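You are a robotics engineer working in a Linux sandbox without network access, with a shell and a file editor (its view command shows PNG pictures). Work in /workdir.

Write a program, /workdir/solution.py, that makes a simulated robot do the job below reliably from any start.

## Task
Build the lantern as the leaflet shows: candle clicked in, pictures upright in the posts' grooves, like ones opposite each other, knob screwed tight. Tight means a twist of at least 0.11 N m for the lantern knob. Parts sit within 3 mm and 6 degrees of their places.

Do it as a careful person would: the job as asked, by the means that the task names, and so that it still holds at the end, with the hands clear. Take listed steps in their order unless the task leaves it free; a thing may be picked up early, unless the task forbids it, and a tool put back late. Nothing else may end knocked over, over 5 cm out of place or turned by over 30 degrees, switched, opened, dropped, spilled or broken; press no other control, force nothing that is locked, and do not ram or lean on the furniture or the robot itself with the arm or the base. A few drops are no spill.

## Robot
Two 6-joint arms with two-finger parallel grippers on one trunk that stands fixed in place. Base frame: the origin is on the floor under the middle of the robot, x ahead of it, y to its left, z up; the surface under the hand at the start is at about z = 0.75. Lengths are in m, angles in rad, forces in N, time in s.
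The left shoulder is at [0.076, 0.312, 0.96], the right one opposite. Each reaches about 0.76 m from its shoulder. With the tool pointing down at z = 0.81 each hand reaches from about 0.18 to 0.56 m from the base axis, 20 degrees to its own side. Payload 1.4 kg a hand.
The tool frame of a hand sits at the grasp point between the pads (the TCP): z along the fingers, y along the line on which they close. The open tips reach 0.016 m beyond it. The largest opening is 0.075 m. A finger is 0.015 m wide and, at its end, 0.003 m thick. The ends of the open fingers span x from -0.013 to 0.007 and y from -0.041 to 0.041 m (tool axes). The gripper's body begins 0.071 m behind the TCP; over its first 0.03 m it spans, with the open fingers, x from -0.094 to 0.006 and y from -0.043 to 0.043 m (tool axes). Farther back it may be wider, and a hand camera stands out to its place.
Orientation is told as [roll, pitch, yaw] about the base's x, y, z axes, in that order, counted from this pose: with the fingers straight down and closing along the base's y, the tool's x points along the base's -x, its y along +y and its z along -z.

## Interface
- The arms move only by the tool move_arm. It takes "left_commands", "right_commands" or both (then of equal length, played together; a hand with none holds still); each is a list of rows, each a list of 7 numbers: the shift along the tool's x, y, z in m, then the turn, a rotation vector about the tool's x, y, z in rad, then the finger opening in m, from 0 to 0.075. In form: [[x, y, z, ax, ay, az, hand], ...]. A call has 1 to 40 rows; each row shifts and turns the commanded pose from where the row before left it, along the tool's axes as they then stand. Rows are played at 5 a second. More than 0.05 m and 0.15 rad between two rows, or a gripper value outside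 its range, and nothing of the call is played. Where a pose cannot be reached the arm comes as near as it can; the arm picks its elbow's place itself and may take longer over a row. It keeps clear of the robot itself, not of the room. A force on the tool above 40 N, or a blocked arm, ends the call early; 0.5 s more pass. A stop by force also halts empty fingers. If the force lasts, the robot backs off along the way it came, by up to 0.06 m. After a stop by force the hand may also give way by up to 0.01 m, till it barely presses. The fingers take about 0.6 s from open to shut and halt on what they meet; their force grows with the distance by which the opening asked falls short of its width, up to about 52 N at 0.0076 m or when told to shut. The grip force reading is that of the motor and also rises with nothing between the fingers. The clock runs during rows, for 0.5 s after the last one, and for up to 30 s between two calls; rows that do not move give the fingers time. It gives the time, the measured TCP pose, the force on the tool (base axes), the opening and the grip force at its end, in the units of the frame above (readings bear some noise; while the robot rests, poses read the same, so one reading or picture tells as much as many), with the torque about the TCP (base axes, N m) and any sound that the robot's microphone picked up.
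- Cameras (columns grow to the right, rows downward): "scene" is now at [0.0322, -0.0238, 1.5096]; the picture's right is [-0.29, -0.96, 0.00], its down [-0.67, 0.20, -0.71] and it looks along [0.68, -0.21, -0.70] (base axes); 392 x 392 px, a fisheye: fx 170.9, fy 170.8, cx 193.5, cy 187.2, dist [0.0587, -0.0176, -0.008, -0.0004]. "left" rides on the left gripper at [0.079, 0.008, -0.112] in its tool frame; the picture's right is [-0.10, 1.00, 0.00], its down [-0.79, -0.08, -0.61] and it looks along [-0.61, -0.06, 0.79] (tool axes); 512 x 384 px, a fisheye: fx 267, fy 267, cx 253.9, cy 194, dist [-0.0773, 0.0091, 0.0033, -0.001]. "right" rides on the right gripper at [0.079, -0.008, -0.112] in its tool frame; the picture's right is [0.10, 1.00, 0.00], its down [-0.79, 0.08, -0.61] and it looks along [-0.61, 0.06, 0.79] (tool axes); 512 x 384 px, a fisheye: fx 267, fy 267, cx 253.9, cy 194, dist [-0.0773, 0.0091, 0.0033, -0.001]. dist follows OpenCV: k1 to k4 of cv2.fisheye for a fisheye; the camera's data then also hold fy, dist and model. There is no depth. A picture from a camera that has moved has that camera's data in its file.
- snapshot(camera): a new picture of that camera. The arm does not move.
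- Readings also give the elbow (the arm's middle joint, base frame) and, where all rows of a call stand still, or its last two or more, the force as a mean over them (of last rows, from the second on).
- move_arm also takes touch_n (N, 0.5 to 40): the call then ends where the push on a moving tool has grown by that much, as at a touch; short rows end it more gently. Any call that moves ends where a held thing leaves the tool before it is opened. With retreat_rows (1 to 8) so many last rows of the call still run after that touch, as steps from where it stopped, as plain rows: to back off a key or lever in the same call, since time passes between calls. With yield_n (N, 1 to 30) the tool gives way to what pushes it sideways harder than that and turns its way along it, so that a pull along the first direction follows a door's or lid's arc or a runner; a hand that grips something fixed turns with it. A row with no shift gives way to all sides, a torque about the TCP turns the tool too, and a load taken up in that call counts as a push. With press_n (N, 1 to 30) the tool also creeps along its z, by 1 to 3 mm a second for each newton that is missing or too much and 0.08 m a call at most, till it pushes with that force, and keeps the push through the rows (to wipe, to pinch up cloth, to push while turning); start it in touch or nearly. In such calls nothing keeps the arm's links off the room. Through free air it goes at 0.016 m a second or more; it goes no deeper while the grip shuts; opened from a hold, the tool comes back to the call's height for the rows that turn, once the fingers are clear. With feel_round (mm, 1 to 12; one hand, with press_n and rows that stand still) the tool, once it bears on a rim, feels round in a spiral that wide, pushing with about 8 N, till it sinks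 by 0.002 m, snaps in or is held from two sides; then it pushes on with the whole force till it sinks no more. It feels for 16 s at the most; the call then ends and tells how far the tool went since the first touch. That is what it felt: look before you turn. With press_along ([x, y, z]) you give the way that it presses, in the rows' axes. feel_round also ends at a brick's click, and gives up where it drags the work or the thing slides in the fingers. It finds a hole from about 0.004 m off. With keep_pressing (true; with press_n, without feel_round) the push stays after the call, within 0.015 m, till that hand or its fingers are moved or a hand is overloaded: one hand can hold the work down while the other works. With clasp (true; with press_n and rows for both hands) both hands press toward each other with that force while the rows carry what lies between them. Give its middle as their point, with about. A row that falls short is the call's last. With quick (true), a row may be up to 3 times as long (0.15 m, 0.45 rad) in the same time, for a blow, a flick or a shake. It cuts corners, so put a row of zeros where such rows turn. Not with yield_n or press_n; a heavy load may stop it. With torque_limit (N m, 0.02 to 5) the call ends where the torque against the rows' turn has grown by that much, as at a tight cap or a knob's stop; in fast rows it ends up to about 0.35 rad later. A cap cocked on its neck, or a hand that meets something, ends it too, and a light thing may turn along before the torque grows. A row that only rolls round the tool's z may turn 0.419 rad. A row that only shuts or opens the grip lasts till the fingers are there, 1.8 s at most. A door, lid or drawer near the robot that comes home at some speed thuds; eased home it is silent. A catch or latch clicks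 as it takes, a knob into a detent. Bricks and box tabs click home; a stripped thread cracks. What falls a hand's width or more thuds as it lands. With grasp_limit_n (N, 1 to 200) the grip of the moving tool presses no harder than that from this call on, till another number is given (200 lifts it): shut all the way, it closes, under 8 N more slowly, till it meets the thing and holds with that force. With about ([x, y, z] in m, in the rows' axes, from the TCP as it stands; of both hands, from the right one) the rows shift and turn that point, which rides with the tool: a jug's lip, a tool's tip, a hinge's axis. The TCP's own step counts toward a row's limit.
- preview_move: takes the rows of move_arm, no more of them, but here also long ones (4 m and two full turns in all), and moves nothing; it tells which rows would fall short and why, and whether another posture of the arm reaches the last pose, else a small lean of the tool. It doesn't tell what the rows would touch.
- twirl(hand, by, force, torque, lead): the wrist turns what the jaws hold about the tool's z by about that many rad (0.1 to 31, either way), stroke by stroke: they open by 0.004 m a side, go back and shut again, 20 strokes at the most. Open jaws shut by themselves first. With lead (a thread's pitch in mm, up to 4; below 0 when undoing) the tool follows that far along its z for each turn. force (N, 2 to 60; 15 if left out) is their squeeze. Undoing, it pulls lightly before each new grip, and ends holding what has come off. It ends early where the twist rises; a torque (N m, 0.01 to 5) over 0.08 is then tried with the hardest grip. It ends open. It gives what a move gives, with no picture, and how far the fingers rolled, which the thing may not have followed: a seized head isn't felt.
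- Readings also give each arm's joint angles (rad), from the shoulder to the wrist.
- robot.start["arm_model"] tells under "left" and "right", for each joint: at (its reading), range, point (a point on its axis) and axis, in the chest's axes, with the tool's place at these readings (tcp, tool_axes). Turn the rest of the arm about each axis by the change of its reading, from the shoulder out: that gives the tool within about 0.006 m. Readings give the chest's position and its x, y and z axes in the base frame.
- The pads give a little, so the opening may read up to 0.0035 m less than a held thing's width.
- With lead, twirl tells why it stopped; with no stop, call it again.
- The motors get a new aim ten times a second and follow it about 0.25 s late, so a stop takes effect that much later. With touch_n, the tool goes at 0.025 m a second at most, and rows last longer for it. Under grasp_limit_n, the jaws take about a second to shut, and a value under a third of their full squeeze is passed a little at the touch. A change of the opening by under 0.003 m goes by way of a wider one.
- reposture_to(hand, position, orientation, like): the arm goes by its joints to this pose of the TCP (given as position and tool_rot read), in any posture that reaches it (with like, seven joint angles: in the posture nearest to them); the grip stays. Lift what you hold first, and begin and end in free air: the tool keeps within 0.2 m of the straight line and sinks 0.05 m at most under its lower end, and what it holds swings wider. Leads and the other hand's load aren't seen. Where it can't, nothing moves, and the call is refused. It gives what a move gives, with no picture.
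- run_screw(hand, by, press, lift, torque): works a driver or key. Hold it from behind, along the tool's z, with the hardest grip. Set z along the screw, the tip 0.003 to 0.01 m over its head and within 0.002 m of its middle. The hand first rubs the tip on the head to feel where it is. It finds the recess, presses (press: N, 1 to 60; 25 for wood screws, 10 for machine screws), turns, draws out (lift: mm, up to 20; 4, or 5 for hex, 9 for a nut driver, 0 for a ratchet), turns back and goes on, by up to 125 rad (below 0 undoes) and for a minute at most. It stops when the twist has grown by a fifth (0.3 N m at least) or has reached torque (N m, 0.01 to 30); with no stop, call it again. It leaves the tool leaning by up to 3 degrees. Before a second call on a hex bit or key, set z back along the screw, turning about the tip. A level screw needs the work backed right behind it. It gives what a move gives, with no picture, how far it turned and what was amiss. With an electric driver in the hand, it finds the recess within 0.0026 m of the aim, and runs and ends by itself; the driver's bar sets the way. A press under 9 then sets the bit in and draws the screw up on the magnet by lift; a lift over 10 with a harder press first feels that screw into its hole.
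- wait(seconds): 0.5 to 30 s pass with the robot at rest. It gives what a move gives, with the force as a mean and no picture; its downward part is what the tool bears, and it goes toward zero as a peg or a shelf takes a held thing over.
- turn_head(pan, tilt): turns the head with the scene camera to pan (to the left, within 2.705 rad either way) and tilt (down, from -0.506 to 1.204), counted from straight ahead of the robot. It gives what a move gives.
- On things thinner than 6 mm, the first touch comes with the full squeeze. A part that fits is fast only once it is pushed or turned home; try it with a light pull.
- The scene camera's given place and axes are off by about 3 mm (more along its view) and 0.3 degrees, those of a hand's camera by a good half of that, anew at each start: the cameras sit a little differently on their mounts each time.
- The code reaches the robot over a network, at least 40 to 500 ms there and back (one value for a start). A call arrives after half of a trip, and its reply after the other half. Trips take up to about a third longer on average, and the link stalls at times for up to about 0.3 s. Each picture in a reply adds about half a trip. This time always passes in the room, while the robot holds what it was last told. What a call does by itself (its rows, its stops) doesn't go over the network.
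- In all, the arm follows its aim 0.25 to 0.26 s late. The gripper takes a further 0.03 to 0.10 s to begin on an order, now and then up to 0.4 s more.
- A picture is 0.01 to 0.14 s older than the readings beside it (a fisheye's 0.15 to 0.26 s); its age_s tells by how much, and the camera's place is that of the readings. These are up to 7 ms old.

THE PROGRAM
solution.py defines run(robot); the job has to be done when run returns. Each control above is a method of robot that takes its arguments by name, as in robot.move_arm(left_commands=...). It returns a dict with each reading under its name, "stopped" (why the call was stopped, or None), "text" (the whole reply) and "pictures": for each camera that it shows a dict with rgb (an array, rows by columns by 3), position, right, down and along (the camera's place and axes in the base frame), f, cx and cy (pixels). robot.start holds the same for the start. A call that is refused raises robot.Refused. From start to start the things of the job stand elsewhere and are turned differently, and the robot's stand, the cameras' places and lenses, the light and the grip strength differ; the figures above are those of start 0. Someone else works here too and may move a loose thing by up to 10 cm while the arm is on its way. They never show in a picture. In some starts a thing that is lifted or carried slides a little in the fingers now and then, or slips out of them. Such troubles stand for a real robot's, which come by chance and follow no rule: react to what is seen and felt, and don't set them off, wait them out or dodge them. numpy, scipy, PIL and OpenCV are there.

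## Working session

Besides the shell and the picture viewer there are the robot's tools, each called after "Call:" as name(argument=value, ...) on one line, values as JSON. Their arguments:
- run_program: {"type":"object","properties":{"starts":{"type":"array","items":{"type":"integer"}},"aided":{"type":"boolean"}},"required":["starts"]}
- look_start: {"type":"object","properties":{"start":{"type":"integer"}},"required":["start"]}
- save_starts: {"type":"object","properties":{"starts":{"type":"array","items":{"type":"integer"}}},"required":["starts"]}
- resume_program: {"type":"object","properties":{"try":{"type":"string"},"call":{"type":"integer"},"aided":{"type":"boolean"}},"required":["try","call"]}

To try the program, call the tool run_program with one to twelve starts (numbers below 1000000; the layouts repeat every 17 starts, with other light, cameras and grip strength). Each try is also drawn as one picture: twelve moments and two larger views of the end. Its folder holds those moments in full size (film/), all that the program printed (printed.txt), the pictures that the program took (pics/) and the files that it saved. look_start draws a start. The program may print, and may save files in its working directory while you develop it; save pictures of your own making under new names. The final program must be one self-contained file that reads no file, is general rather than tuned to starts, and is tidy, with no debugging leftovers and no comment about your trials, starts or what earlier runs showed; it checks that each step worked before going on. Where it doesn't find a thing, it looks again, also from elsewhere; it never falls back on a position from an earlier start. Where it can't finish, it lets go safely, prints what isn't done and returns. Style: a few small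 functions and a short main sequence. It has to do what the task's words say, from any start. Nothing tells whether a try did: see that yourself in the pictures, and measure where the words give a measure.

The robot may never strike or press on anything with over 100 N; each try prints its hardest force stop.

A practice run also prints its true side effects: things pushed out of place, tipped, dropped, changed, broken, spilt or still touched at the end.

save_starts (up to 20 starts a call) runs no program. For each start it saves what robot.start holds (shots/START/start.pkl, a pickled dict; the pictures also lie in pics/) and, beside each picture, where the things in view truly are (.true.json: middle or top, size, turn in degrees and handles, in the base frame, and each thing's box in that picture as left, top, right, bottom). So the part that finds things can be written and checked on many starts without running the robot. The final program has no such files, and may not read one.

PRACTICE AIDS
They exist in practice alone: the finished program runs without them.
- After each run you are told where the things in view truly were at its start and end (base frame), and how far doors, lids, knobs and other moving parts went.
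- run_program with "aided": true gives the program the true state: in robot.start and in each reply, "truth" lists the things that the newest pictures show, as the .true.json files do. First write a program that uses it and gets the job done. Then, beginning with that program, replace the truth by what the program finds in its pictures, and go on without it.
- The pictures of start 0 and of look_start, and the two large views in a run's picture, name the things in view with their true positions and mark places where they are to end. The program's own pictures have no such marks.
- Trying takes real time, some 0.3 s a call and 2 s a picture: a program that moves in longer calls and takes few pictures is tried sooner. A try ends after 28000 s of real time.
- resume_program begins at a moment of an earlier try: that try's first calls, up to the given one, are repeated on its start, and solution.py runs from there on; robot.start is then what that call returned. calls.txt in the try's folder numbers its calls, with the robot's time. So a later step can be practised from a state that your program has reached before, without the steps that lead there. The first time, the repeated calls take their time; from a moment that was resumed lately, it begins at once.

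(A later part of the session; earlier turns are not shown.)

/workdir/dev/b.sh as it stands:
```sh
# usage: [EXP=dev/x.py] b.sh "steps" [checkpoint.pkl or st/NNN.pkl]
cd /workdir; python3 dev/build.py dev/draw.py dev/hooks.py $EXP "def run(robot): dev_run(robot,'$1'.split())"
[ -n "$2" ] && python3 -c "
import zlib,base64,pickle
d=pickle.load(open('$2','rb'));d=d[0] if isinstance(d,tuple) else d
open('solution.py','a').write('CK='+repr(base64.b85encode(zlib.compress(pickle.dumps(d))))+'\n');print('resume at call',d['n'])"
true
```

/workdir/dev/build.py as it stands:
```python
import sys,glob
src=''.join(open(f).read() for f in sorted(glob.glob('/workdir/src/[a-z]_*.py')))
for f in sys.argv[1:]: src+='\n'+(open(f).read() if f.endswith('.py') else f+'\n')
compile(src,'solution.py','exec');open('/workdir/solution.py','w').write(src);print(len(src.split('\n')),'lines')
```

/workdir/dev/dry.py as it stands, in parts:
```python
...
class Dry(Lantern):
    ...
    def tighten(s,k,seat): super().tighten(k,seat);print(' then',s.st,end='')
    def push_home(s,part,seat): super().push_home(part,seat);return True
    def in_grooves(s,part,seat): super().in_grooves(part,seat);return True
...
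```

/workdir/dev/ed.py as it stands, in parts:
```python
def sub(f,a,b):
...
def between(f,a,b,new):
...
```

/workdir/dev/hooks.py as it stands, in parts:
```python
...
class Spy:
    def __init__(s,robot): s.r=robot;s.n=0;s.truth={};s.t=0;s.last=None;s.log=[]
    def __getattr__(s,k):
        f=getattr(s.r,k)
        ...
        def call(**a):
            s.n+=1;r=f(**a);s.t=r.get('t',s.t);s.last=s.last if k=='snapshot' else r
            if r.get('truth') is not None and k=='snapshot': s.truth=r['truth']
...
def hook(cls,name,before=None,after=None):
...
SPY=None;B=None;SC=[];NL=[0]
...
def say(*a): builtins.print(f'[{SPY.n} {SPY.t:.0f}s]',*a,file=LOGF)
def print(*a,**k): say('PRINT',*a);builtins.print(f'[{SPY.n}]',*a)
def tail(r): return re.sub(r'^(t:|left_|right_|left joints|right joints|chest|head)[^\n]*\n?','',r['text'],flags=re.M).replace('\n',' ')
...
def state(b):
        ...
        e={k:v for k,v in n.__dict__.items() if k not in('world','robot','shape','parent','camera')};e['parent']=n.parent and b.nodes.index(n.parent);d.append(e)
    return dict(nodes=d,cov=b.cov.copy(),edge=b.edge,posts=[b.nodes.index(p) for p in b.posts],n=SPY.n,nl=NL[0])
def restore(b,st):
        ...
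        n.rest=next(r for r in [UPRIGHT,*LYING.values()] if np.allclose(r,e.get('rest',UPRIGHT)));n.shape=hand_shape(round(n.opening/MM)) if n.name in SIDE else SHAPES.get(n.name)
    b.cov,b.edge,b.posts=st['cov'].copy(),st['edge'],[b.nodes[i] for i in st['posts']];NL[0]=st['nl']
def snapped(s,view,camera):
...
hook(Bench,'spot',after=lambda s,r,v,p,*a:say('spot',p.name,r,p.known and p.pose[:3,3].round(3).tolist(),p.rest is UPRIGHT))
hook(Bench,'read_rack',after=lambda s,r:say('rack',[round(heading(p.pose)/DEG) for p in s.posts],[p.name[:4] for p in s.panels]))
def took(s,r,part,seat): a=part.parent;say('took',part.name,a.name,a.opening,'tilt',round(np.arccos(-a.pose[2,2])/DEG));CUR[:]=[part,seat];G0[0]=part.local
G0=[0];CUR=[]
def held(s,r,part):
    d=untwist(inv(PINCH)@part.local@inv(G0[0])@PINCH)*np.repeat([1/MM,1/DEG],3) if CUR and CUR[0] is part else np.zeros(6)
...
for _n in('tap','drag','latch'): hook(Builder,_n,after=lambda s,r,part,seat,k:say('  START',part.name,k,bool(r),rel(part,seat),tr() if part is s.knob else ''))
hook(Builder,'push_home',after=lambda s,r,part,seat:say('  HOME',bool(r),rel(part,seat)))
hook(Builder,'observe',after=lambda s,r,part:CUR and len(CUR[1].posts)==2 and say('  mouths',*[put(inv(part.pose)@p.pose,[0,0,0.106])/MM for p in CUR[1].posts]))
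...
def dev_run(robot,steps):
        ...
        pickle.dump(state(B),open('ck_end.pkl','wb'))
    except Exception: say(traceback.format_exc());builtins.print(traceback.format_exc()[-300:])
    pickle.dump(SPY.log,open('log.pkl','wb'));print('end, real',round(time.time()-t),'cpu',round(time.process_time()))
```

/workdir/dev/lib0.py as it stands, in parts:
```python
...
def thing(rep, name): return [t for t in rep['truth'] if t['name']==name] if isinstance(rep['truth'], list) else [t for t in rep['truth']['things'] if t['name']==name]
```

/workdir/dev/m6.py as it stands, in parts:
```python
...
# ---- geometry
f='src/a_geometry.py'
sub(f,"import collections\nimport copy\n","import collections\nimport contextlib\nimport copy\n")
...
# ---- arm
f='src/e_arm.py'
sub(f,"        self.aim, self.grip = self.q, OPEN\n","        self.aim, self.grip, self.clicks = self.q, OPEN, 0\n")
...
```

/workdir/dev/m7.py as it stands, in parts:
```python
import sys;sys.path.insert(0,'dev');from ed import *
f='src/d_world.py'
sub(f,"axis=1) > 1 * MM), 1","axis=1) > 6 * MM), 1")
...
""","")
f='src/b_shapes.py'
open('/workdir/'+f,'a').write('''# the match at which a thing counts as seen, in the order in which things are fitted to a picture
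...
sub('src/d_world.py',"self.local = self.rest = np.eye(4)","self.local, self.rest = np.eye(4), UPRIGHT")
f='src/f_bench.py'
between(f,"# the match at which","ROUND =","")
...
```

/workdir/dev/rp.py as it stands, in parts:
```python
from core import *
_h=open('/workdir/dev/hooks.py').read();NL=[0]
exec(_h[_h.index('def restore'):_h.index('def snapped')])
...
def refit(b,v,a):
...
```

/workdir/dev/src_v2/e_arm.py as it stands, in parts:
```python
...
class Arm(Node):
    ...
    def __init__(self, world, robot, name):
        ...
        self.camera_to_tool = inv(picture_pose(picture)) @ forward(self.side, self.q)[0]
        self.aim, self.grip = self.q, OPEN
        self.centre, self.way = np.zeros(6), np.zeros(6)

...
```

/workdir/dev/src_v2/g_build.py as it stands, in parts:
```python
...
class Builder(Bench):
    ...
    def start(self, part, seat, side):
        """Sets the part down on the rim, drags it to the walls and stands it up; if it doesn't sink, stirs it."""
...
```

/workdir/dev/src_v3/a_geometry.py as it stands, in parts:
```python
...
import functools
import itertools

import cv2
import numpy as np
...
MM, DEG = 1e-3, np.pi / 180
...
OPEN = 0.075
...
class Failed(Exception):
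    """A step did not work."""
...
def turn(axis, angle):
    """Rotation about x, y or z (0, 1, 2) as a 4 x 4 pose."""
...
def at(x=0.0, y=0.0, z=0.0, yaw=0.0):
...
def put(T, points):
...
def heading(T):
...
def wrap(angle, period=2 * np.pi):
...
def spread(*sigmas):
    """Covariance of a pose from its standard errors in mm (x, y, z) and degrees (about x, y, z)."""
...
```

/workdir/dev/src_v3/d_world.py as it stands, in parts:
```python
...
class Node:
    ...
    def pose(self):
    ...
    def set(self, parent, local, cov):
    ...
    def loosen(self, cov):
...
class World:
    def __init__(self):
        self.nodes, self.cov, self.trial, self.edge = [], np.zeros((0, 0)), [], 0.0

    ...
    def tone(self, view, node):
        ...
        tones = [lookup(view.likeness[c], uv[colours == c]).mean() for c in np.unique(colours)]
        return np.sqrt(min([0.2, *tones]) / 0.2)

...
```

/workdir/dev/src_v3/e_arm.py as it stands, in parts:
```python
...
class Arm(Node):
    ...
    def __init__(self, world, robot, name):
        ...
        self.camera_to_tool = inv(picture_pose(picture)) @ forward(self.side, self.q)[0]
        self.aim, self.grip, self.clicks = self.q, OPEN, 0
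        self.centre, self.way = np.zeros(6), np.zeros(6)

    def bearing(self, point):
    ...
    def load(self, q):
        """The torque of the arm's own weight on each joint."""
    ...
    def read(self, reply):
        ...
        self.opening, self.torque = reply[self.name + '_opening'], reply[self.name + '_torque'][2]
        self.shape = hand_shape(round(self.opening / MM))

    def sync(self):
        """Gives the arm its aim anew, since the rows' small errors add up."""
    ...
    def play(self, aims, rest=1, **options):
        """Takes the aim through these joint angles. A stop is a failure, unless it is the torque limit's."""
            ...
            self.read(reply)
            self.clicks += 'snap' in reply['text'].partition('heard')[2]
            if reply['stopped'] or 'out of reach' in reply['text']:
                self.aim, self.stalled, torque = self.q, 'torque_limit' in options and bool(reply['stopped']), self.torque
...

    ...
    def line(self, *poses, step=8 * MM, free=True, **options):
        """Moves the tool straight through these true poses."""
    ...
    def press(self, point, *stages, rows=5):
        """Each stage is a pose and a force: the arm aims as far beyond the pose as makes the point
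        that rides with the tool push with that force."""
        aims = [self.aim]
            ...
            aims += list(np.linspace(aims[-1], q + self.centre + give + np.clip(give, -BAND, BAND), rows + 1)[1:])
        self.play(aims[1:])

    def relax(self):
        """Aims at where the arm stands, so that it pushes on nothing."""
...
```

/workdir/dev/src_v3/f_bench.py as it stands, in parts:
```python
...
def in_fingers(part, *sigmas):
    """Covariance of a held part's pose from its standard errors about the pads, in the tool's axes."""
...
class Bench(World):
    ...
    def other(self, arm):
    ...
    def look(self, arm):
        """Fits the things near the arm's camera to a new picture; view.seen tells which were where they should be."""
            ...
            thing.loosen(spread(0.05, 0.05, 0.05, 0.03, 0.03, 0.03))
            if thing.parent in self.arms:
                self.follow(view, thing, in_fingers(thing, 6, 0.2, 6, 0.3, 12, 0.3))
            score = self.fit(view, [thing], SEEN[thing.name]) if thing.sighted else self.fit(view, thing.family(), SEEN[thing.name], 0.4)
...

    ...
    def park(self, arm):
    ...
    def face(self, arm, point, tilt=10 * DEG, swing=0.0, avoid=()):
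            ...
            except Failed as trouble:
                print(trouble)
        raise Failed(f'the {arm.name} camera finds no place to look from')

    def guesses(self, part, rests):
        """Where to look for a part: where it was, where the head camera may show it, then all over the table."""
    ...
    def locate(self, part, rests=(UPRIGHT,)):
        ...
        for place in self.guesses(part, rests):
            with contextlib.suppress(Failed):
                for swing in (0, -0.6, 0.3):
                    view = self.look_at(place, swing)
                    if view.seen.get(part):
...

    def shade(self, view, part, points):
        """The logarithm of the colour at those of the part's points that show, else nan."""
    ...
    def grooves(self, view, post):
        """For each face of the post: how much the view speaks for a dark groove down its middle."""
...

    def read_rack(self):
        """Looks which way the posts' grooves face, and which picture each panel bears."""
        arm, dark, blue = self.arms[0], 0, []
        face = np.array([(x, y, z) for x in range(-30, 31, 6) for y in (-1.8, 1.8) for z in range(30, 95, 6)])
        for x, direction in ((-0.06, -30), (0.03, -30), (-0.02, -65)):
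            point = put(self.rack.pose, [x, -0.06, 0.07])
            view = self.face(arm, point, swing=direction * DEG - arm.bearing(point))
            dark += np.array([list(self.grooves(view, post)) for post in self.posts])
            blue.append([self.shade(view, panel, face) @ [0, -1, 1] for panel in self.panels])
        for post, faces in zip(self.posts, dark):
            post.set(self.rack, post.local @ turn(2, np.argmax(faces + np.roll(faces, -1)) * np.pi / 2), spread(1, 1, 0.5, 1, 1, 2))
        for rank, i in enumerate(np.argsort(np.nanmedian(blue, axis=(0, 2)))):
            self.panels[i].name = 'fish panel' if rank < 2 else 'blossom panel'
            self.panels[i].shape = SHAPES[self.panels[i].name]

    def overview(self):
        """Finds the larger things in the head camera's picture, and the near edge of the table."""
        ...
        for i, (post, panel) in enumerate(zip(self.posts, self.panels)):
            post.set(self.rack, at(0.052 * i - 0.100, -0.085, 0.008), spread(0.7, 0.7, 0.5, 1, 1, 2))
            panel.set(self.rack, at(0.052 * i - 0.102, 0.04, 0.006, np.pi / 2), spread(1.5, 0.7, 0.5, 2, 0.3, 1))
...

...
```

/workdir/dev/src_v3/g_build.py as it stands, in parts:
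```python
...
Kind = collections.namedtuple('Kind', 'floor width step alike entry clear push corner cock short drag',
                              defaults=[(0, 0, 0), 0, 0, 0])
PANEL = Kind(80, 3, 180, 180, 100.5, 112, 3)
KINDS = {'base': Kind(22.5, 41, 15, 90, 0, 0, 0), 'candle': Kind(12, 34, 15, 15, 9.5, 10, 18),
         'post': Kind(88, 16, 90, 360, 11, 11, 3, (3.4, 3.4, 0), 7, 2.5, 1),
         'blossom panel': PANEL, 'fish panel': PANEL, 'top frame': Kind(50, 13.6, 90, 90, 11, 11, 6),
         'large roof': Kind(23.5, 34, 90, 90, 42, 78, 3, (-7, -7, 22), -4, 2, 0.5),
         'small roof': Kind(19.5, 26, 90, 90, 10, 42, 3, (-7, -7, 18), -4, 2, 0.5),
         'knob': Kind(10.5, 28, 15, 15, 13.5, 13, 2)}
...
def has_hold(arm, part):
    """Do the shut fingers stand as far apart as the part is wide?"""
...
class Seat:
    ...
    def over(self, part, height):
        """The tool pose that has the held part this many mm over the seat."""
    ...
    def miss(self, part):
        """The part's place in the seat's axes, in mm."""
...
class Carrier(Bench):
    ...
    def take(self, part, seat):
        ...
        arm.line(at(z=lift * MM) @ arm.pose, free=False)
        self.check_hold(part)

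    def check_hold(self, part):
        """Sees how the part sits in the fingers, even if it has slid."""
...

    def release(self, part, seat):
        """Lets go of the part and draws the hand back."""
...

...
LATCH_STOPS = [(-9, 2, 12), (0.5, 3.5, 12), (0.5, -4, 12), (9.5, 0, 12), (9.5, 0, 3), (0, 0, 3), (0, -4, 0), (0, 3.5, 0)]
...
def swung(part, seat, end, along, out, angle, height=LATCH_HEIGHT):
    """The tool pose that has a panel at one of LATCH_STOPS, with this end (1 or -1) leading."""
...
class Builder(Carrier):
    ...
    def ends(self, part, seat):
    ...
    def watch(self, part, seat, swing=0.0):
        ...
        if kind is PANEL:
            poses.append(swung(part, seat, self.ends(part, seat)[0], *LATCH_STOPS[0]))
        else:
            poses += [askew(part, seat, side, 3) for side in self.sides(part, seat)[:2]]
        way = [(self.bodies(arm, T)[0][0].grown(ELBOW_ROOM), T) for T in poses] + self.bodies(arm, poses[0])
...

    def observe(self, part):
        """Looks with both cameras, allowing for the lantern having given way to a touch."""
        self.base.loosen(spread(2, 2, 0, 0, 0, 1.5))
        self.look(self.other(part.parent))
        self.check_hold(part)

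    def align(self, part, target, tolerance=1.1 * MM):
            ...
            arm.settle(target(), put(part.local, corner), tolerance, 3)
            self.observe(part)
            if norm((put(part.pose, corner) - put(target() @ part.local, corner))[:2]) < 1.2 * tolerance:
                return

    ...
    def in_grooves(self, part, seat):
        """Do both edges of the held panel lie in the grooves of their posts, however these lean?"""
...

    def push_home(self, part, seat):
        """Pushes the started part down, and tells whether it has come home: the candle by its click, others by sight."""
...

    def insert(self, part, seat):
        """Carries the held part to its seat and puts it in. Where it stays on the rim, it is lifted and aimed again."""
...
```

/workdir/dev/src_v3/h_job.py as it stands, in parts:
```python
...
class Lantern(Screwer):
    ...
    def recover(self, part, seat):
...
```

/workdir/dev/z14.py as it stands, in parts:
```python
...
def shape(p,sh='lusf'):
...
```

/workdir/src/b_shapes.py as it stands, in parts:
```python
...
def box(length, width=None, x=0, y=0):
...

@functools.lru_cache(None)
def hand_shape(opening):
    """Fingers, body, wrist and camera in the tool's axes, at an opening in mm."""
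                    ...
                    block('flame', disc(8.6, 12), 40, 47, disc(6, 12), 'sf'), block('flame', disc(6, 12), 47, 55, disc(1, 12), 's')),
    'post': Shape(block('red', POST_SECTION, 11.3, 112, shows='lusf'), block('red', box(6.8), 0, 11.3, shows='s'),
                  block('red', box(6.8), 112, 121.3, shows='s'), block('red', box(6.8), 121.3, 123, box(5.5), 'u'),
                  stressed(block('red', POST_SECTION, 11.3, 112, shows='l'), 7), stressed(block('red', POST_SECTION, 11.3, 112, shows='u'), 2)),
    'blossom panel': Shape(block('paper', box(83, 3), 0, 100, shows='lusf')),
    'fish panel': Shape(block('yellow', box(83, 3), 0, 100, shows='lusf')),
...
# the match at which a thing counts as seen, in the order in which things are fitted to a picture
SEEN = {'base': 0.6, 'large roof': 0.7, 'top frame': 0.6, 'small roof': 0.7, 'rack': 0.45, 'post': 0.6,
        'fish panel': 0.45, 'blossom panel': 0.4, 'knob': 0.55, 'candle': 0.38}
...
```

```bash
cd /workdir; cat > /tmp/e.py <<'EOF'
import sys; sys.path.insert(0,'dev')
from ed import *
f='src/b_shapes.py'
between(f,"    'post': Shape(","    'blossom panel': Shape","    'post': post_shape(POST_SECTION),\n    'plain post': post_shape(box(16)),\n")
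sub(f,'''@functools.lru_cache(None)
def hand_shape''','''def post_shape(section):
    return Shape(block('red', section, 11.3, 112, shows='lusf'), block('red', box(6.8), 0, 11.3, shows='s'),
                 block('red', box(6.8), 112, 121.3, shows='s'), block('red', box(6.8), 121.3, 123, box(5.5), 'u'),
                 stressed(block('red', section, 11.3, 112, shows='l'), 7), stressed(block('red', section, 11.3, 112, shows='u'), 2))


@functools.lru_cache(None)
def hand_shape''')
sub(f,"'post': 0.6,","'post': 0.5,")
f='src/d_world.py'
sub(f,"        return np.sqrt(min([0.2, *tones]) / 0.2)","        return np.sqrt(min(0.2, (max if node.sighted else min)(tones, default=1)) / 0.2)")
f='src/e_arm.py'
sub(f,"        self.aim, self.grip, self.clicks = self.q, OPEN, 0\n","        self.aim, self.grip = self.q, OPEN\n")
sub(f,"            self.clicks += 'snap' in reply['text'].partition('heard')[2]\n","")
sub(f,"        self.shape = hand_shape(round(self.opening / MM))\n","        self.shape = hand_shape(round(self.opening / MM))\n        self.world.sounds += re.findall('snap|pop', reply.get('text', '').partition('heard')[2])\n")
sub(f,'''        that rides with the tool push with that force."""''','''        that rides with the tool push with that force. Whether that did its work is for the caller to see."""''')
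sub(f,"        self.play(aims[1:])\n","        with contextlib.suppress(Failed):\n            self.play(aims[1:])\n")
sub('src/a_geometry.py',"import itertools\n","import itertools\nimport re\n")
sub('src/d_world.py',"self.nodes, self.cov, self.trial, self.edge = [], np.zeros((0, 0)), [], 0.0","self.nodes, self.cov, self.trial, self.sounds, self.edge = [], np.zeros((0, 0)), [], [], 0.0")
f='src/f_bench.py'
sub(f,"            if thing.parent in self.arms:\n","            if thing.parent in self.arms and not (thing.parent is arm and thing in self.panels):     # that one shows edge on\n")
between(f,"    def read_rack(self):","        for rank, i in enumerate(","""    def read_rack(self):
        \"\"\"Looks which way the posts' grooves face, from as many sides as that takes, and which picture each panel bears.\"\"\"
        arm, dark, blue = self.arms[0], 0, []
        face = np.array([(x, y, z) for x in range(-30, 31, 6) for y in (-1.8, 1.8) for z in range(30, 95, 6)])
        for x, direction in ((-0.1, -20), (0.03, -30), (-0.02, -65), (-0.1, 0), (-0.04, -10), (0.02, -10), (-0.06, -85)):
            point = put(self.rack.pose, [x, -0.06, 0.07])
            view = self.face(arm, point, swing=direction * DEG - arm.bearing(point))
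            dark += np.array([np.fromiter(self.grooves(view, post), float) * bool(view.seen.get(post)) for post in self.posts])
            blue.append([self.shade(view, panel, face) @ [0, -1, 1] for panel in self.panels])
            turns = dark + np.roll(dark, -1, axis=1)
            if len(blue) >= 3 and np.diff(np.sort(turns))[:, -1].min() > 7:
                break
        for post, best in zip(self.posts, turns.argmax(1)):
            post.shape = SHAPES['post']
            post.set(self.rack, post.local @ turn(2, best * np.pi / 2), spread(1, 1, 0.5, 1, 1, 2))
""")
sub(f,"            post.set(self.rack, at(0.052 * i - 0.100","            post.shape = SHAPES['plain post']\n            post.set(self.rack, at(0.052 * i - 0.100")
f='src/g_build.py'
sub(f,"'candle': Kind(12, 34,","'candle': Kind(15.5, 34,")
between(f,"    def check_hold(self, part):","    def release(",'''    def check_hold(self, part, watched=False):
        """Sees how the part sits in the fingers, even if it has slid. Of a panel only the other hand's camera can tell that."""
        if not has_hold(part.parent, part):
            raise Failed(f'the {part.name} has slipped out')
        blind = part in self.panels and not watched
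        for slide in (1, 5):
            part.loosen(in_fingers(part, 1, 0.1, 1, 0.2, 2, 0.2) * (0 if blind else slide ** 2))
            seen = [self.look(arm).seen.get(part) for arm in (self.other(part.parent), part.parent)[not watched:]]
            if blind or any(seen) or False not in seen:
                return
        raise Failed(f'the {part.name} does not show in the fingers')

''')
sub(f,'''        self.look(self.other(part.parent))
        self.check_hold(part)
''','''        self.check_hold(part, watched=True)
''')
sub(f,'''            poses.append(swung(part, seat, self.ends(part, seat)[0], *LATCH_STOPS[0]))
''','''            poses.append(swung(part, seat, self.ends(part, seat)[0], *LATCH_STOPS[0]))
            swing = swing / 2 + np.clip(wrap(heading(seat.pose) + np.pi / 2 - self.other(arm).bearing(seat.pose[:3, 3]), np.pi), -0.3, 0.3)
''')
between(f,"    def push_home(self, part, seat):","    def insert(",'''    def clicked(self):
        return self.sounds[-1:] == ['snap']

    def push_home(self, part, seat, attempt):
        """Pushes the started part down, and tells whether it has come home: the candle by its click, others by sight."""
        arm, kind, home = part.parent, KINDS[part.name], seat.over(part, 0)
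        arm.line(home, step=5 * MM, free=False)
        arm.press(part.local[:3, 3], (home, [0, 0, -kind.push * (1 + 0.2 * min(attempt, 2))]), (home, [0, 0, -1]), rows=4)
        arm.relax()
        if part is self.candle:
            return self.clicked() or attempt >= 2       # a candle that does not click is let go and gripped anew
        if kind is not PANEL:
            self.observe(part)
        return (kind is not PANEL or self.in_grooves(part, seat)) and seat.miss(part)[2] < 4

    def check_seated(self, part, seat):
        """Sees that the part has stayed in its seat; in doubt, from one more side."""
        self.base.loosen(spread(2, 2, 0, 0, 0, 1.5))
        views = [self.look(arm) for arm in self.arms]
        if part is self.candle and not self.clicked():
            raise Failed('the candle has not clicked in')
        for arm in (*self.arms, None):
            if part is self.candle or any(view.seen.get(part) for view in views) and norm(seat.miss(part)) < 2.7:
                return
            if arm:
                self.park(self.other(arm))
                views = [self.face(arm, put(seat.pose, part.shape.middle), 30 * DEG)]
        raise Failed(f'the {part.name} does not sit in its place')

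''')
sub(f,'''            self.check_hold(part)
            if start(part, seat, attempt) and self.push_home(part, seat):''','''            self.observe(part)
            if start(part, seat, attempt) and self.push_home(part, seat, attempt):''')
f='src/h_job.py'
sub(f,'''                print(trouble)
                self.recover(part, seat)
        raise Failed(f'the {part.name} is not in its place')''','''                print(trouble)
                with contextlib.suppress(Failed):
                    self.recover(part, seat)
        raise Failed(f'the {part.name} is not in its place')''')
f='dev/hooks.py'
sub(f,"def held(s,r,part):","def held(s,r,part,**k):")
sub(f,"lambda s,r,part,seat:say('  HOME'","lambda s,r,part,seat,k:say('  HOME'")
sub(f,"            s.n+=1;r=f(**a);","            if s.t>s.limit: raise RuntimeError('slow')\n            s.n+=1;r=f(**a);")
sub(f,"s.log=[]\n","s.log=[];s.limit=1e9\n")
sub(f,"NP=[0]","hook(Lantern,'attempt',before=lambda s,p,*a:setattr(SPY,'limit',SPY.t+(LIMIT+500*(p is s.knob))))\nLIMIT=330\nNP=[0]")
sub(f,"hook(Bench,'read_rack',after=lambda s,r:say('rack',","hook(Bench,'read_rack',after=lambda s,r:say('rack',NL[0],")
sub(f,"n=SPY.n,nl=NL[0])","n=SPY.n,nl=NL[0],sounds=list(b.sounds))")
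sub(f,";NL[0]=st['nl']",";NL[0]=st['nl'];b.sounds=st.get('sounds',[])")
sub('dev/dry.py',"def push_home(s,part,seat): super().push_home(part,seat);","def push_home(s,part,seat,k): s.sounds=['snap'];super().push_home(part,seat,k);")
EOF
python3 /tmp/e.py; cat > dev/g7.py <<'EOF'
from rp import *
import re
for s in sys.argv[1:]:
    run=f'026_start{s}';out=[]
    for k in range(4,70,3):
        b,a,v=load(run,k);S=[];f=b.fit
        def fit(view,nodes,needed=np.inf,share=0.15):
            r=f(view,nodes,needed,share)
            if nodes[0].name=='post' and needed==0.5 and r is not None: S.append((('r' if nodes[0].parent is b.rack else 'b' if nodes[0].parent is b.base else 'h'),round(float(r),2)))
            return r
        b.fit=fit;refit(b,v,a);out+=S
    for w in 'rbh': print(s,w,sorted(r for q,r in out if q==w)[:7],np.median([r for q,r in out if q==w] or [0]))
EOF
(python3 dev/g7.py 17 21 26 > /tmp/d1.txt 2>&1 & (python3 dev/g7.py 18 28; python3 dev/dry.py 3) > /tmp/d2.txt 2>&1; wait); cat /tmp/d1.txt /tmp/d2.txt
```

```text
17 r [0.55, 0.59, 0.63, 0.65, 0.65, 0.66, 0.67] 0.89
17 b [0.85, 0.86, 0.86, 0.87, 0.87, 0.88, 0.88] 0.91
17 h [0.64, 0.66, 0.85, 0.87, 0.87, 0.89, 0.95] 0.89
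21 r [0.62, 0.66, 0.8, 0.81, 0.83, 0.84, 0.84] 0.93
21 b [0.66, 0.69, 0.71, 0.79, 0.83, 0.85, 0.86] 0.865
21 h [0.0, 0.66, 0.67, 0.72, 0.81, 0.87, 0.91] 0.8400000000000001
26 r [0.71, 0.72, 0.74, 0.78, 0.81, 0.81, 0.87] 0.99
26 b [0.42, 0.49, 0.7, 0.71, 0.79, 0.84, 0.88] 0.88
26 h [0.68, 0.83, 0.94, 0.94, 1.02, 1.06, 1.07] 0.98
18 r [0.66, 0.82, 0.88, 0.88, 0.88, 0.88, 0.89] 0.95
18 b [0.73, 0.75, 0.76, 0.78, 0.8, 0.81, 0.81] 0.86
18 h [0.86, 0.88, 0.89, 0.92, 0.92, 0.94, 0.99] 0.92
28 r [0.0, 0.0, 0.39, 0.57, 0.6, 0.62, 0.65] 0.89
28 b [0.69, 0.73, 0.75, 0.77, 0.82, 0.84, 0.9] 0.84
28 h [0.68, 0.86, 0.9, 0.91, 0.92, 0.95, 0.99] 0.935
3: base:r1.1 t20 19>35 @ [ 0.36 -0.07] -10 1.0 candl:l1.5 t30 -59>-40/31 post:l1.7 t35 -2>-10/34 post:l1.6 t35 -2>-10/31 post:l1.5 t30 -2>-10/34 post:l1.3 t25 -2>-10/31 bloss:l1.7 t30 -92>-10/28 bloss:l3.1 t35 -92>-10/31 fish :l1.8 t30 -92>-100/31 fish :l2.9 t40 -92>-100/28 top f:r1.3 t25 1>80/31 large:r1.4 t30 1>80/31 small:r1.5 t30 1>80/31 knob:r1.3 t30 -31>50 first 150t30/28 then 150t0 [22s 165]
```

```bash
cd /workdir; sh dev/b.sh "survey place_base insert_candle insert_posts insert_panels put_on_top screw_knob clear_hands"; sed -i "s/builtins.print(traceback.format_exc()\[-300:\])/builtins.print(traceback.format_exc().split(chr(10))[-2][:150])/; s/def print(\*a,\*\*k): say('PRINT',\*a);builtins.print(f'\[{SPY.n}\]',\*a)/def print(*a,**k): say('PRINT',*a);builtins.print(f'[{SPY.n}]',' '.join(map(str,a))[:70])/" dev/hooks.py; sh dev/b.sh "survey place_base insert_candle insert_posts insert_panels put_on_top screw_knob clear_hands"
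```

```text
1668 lines
1668 lines
```

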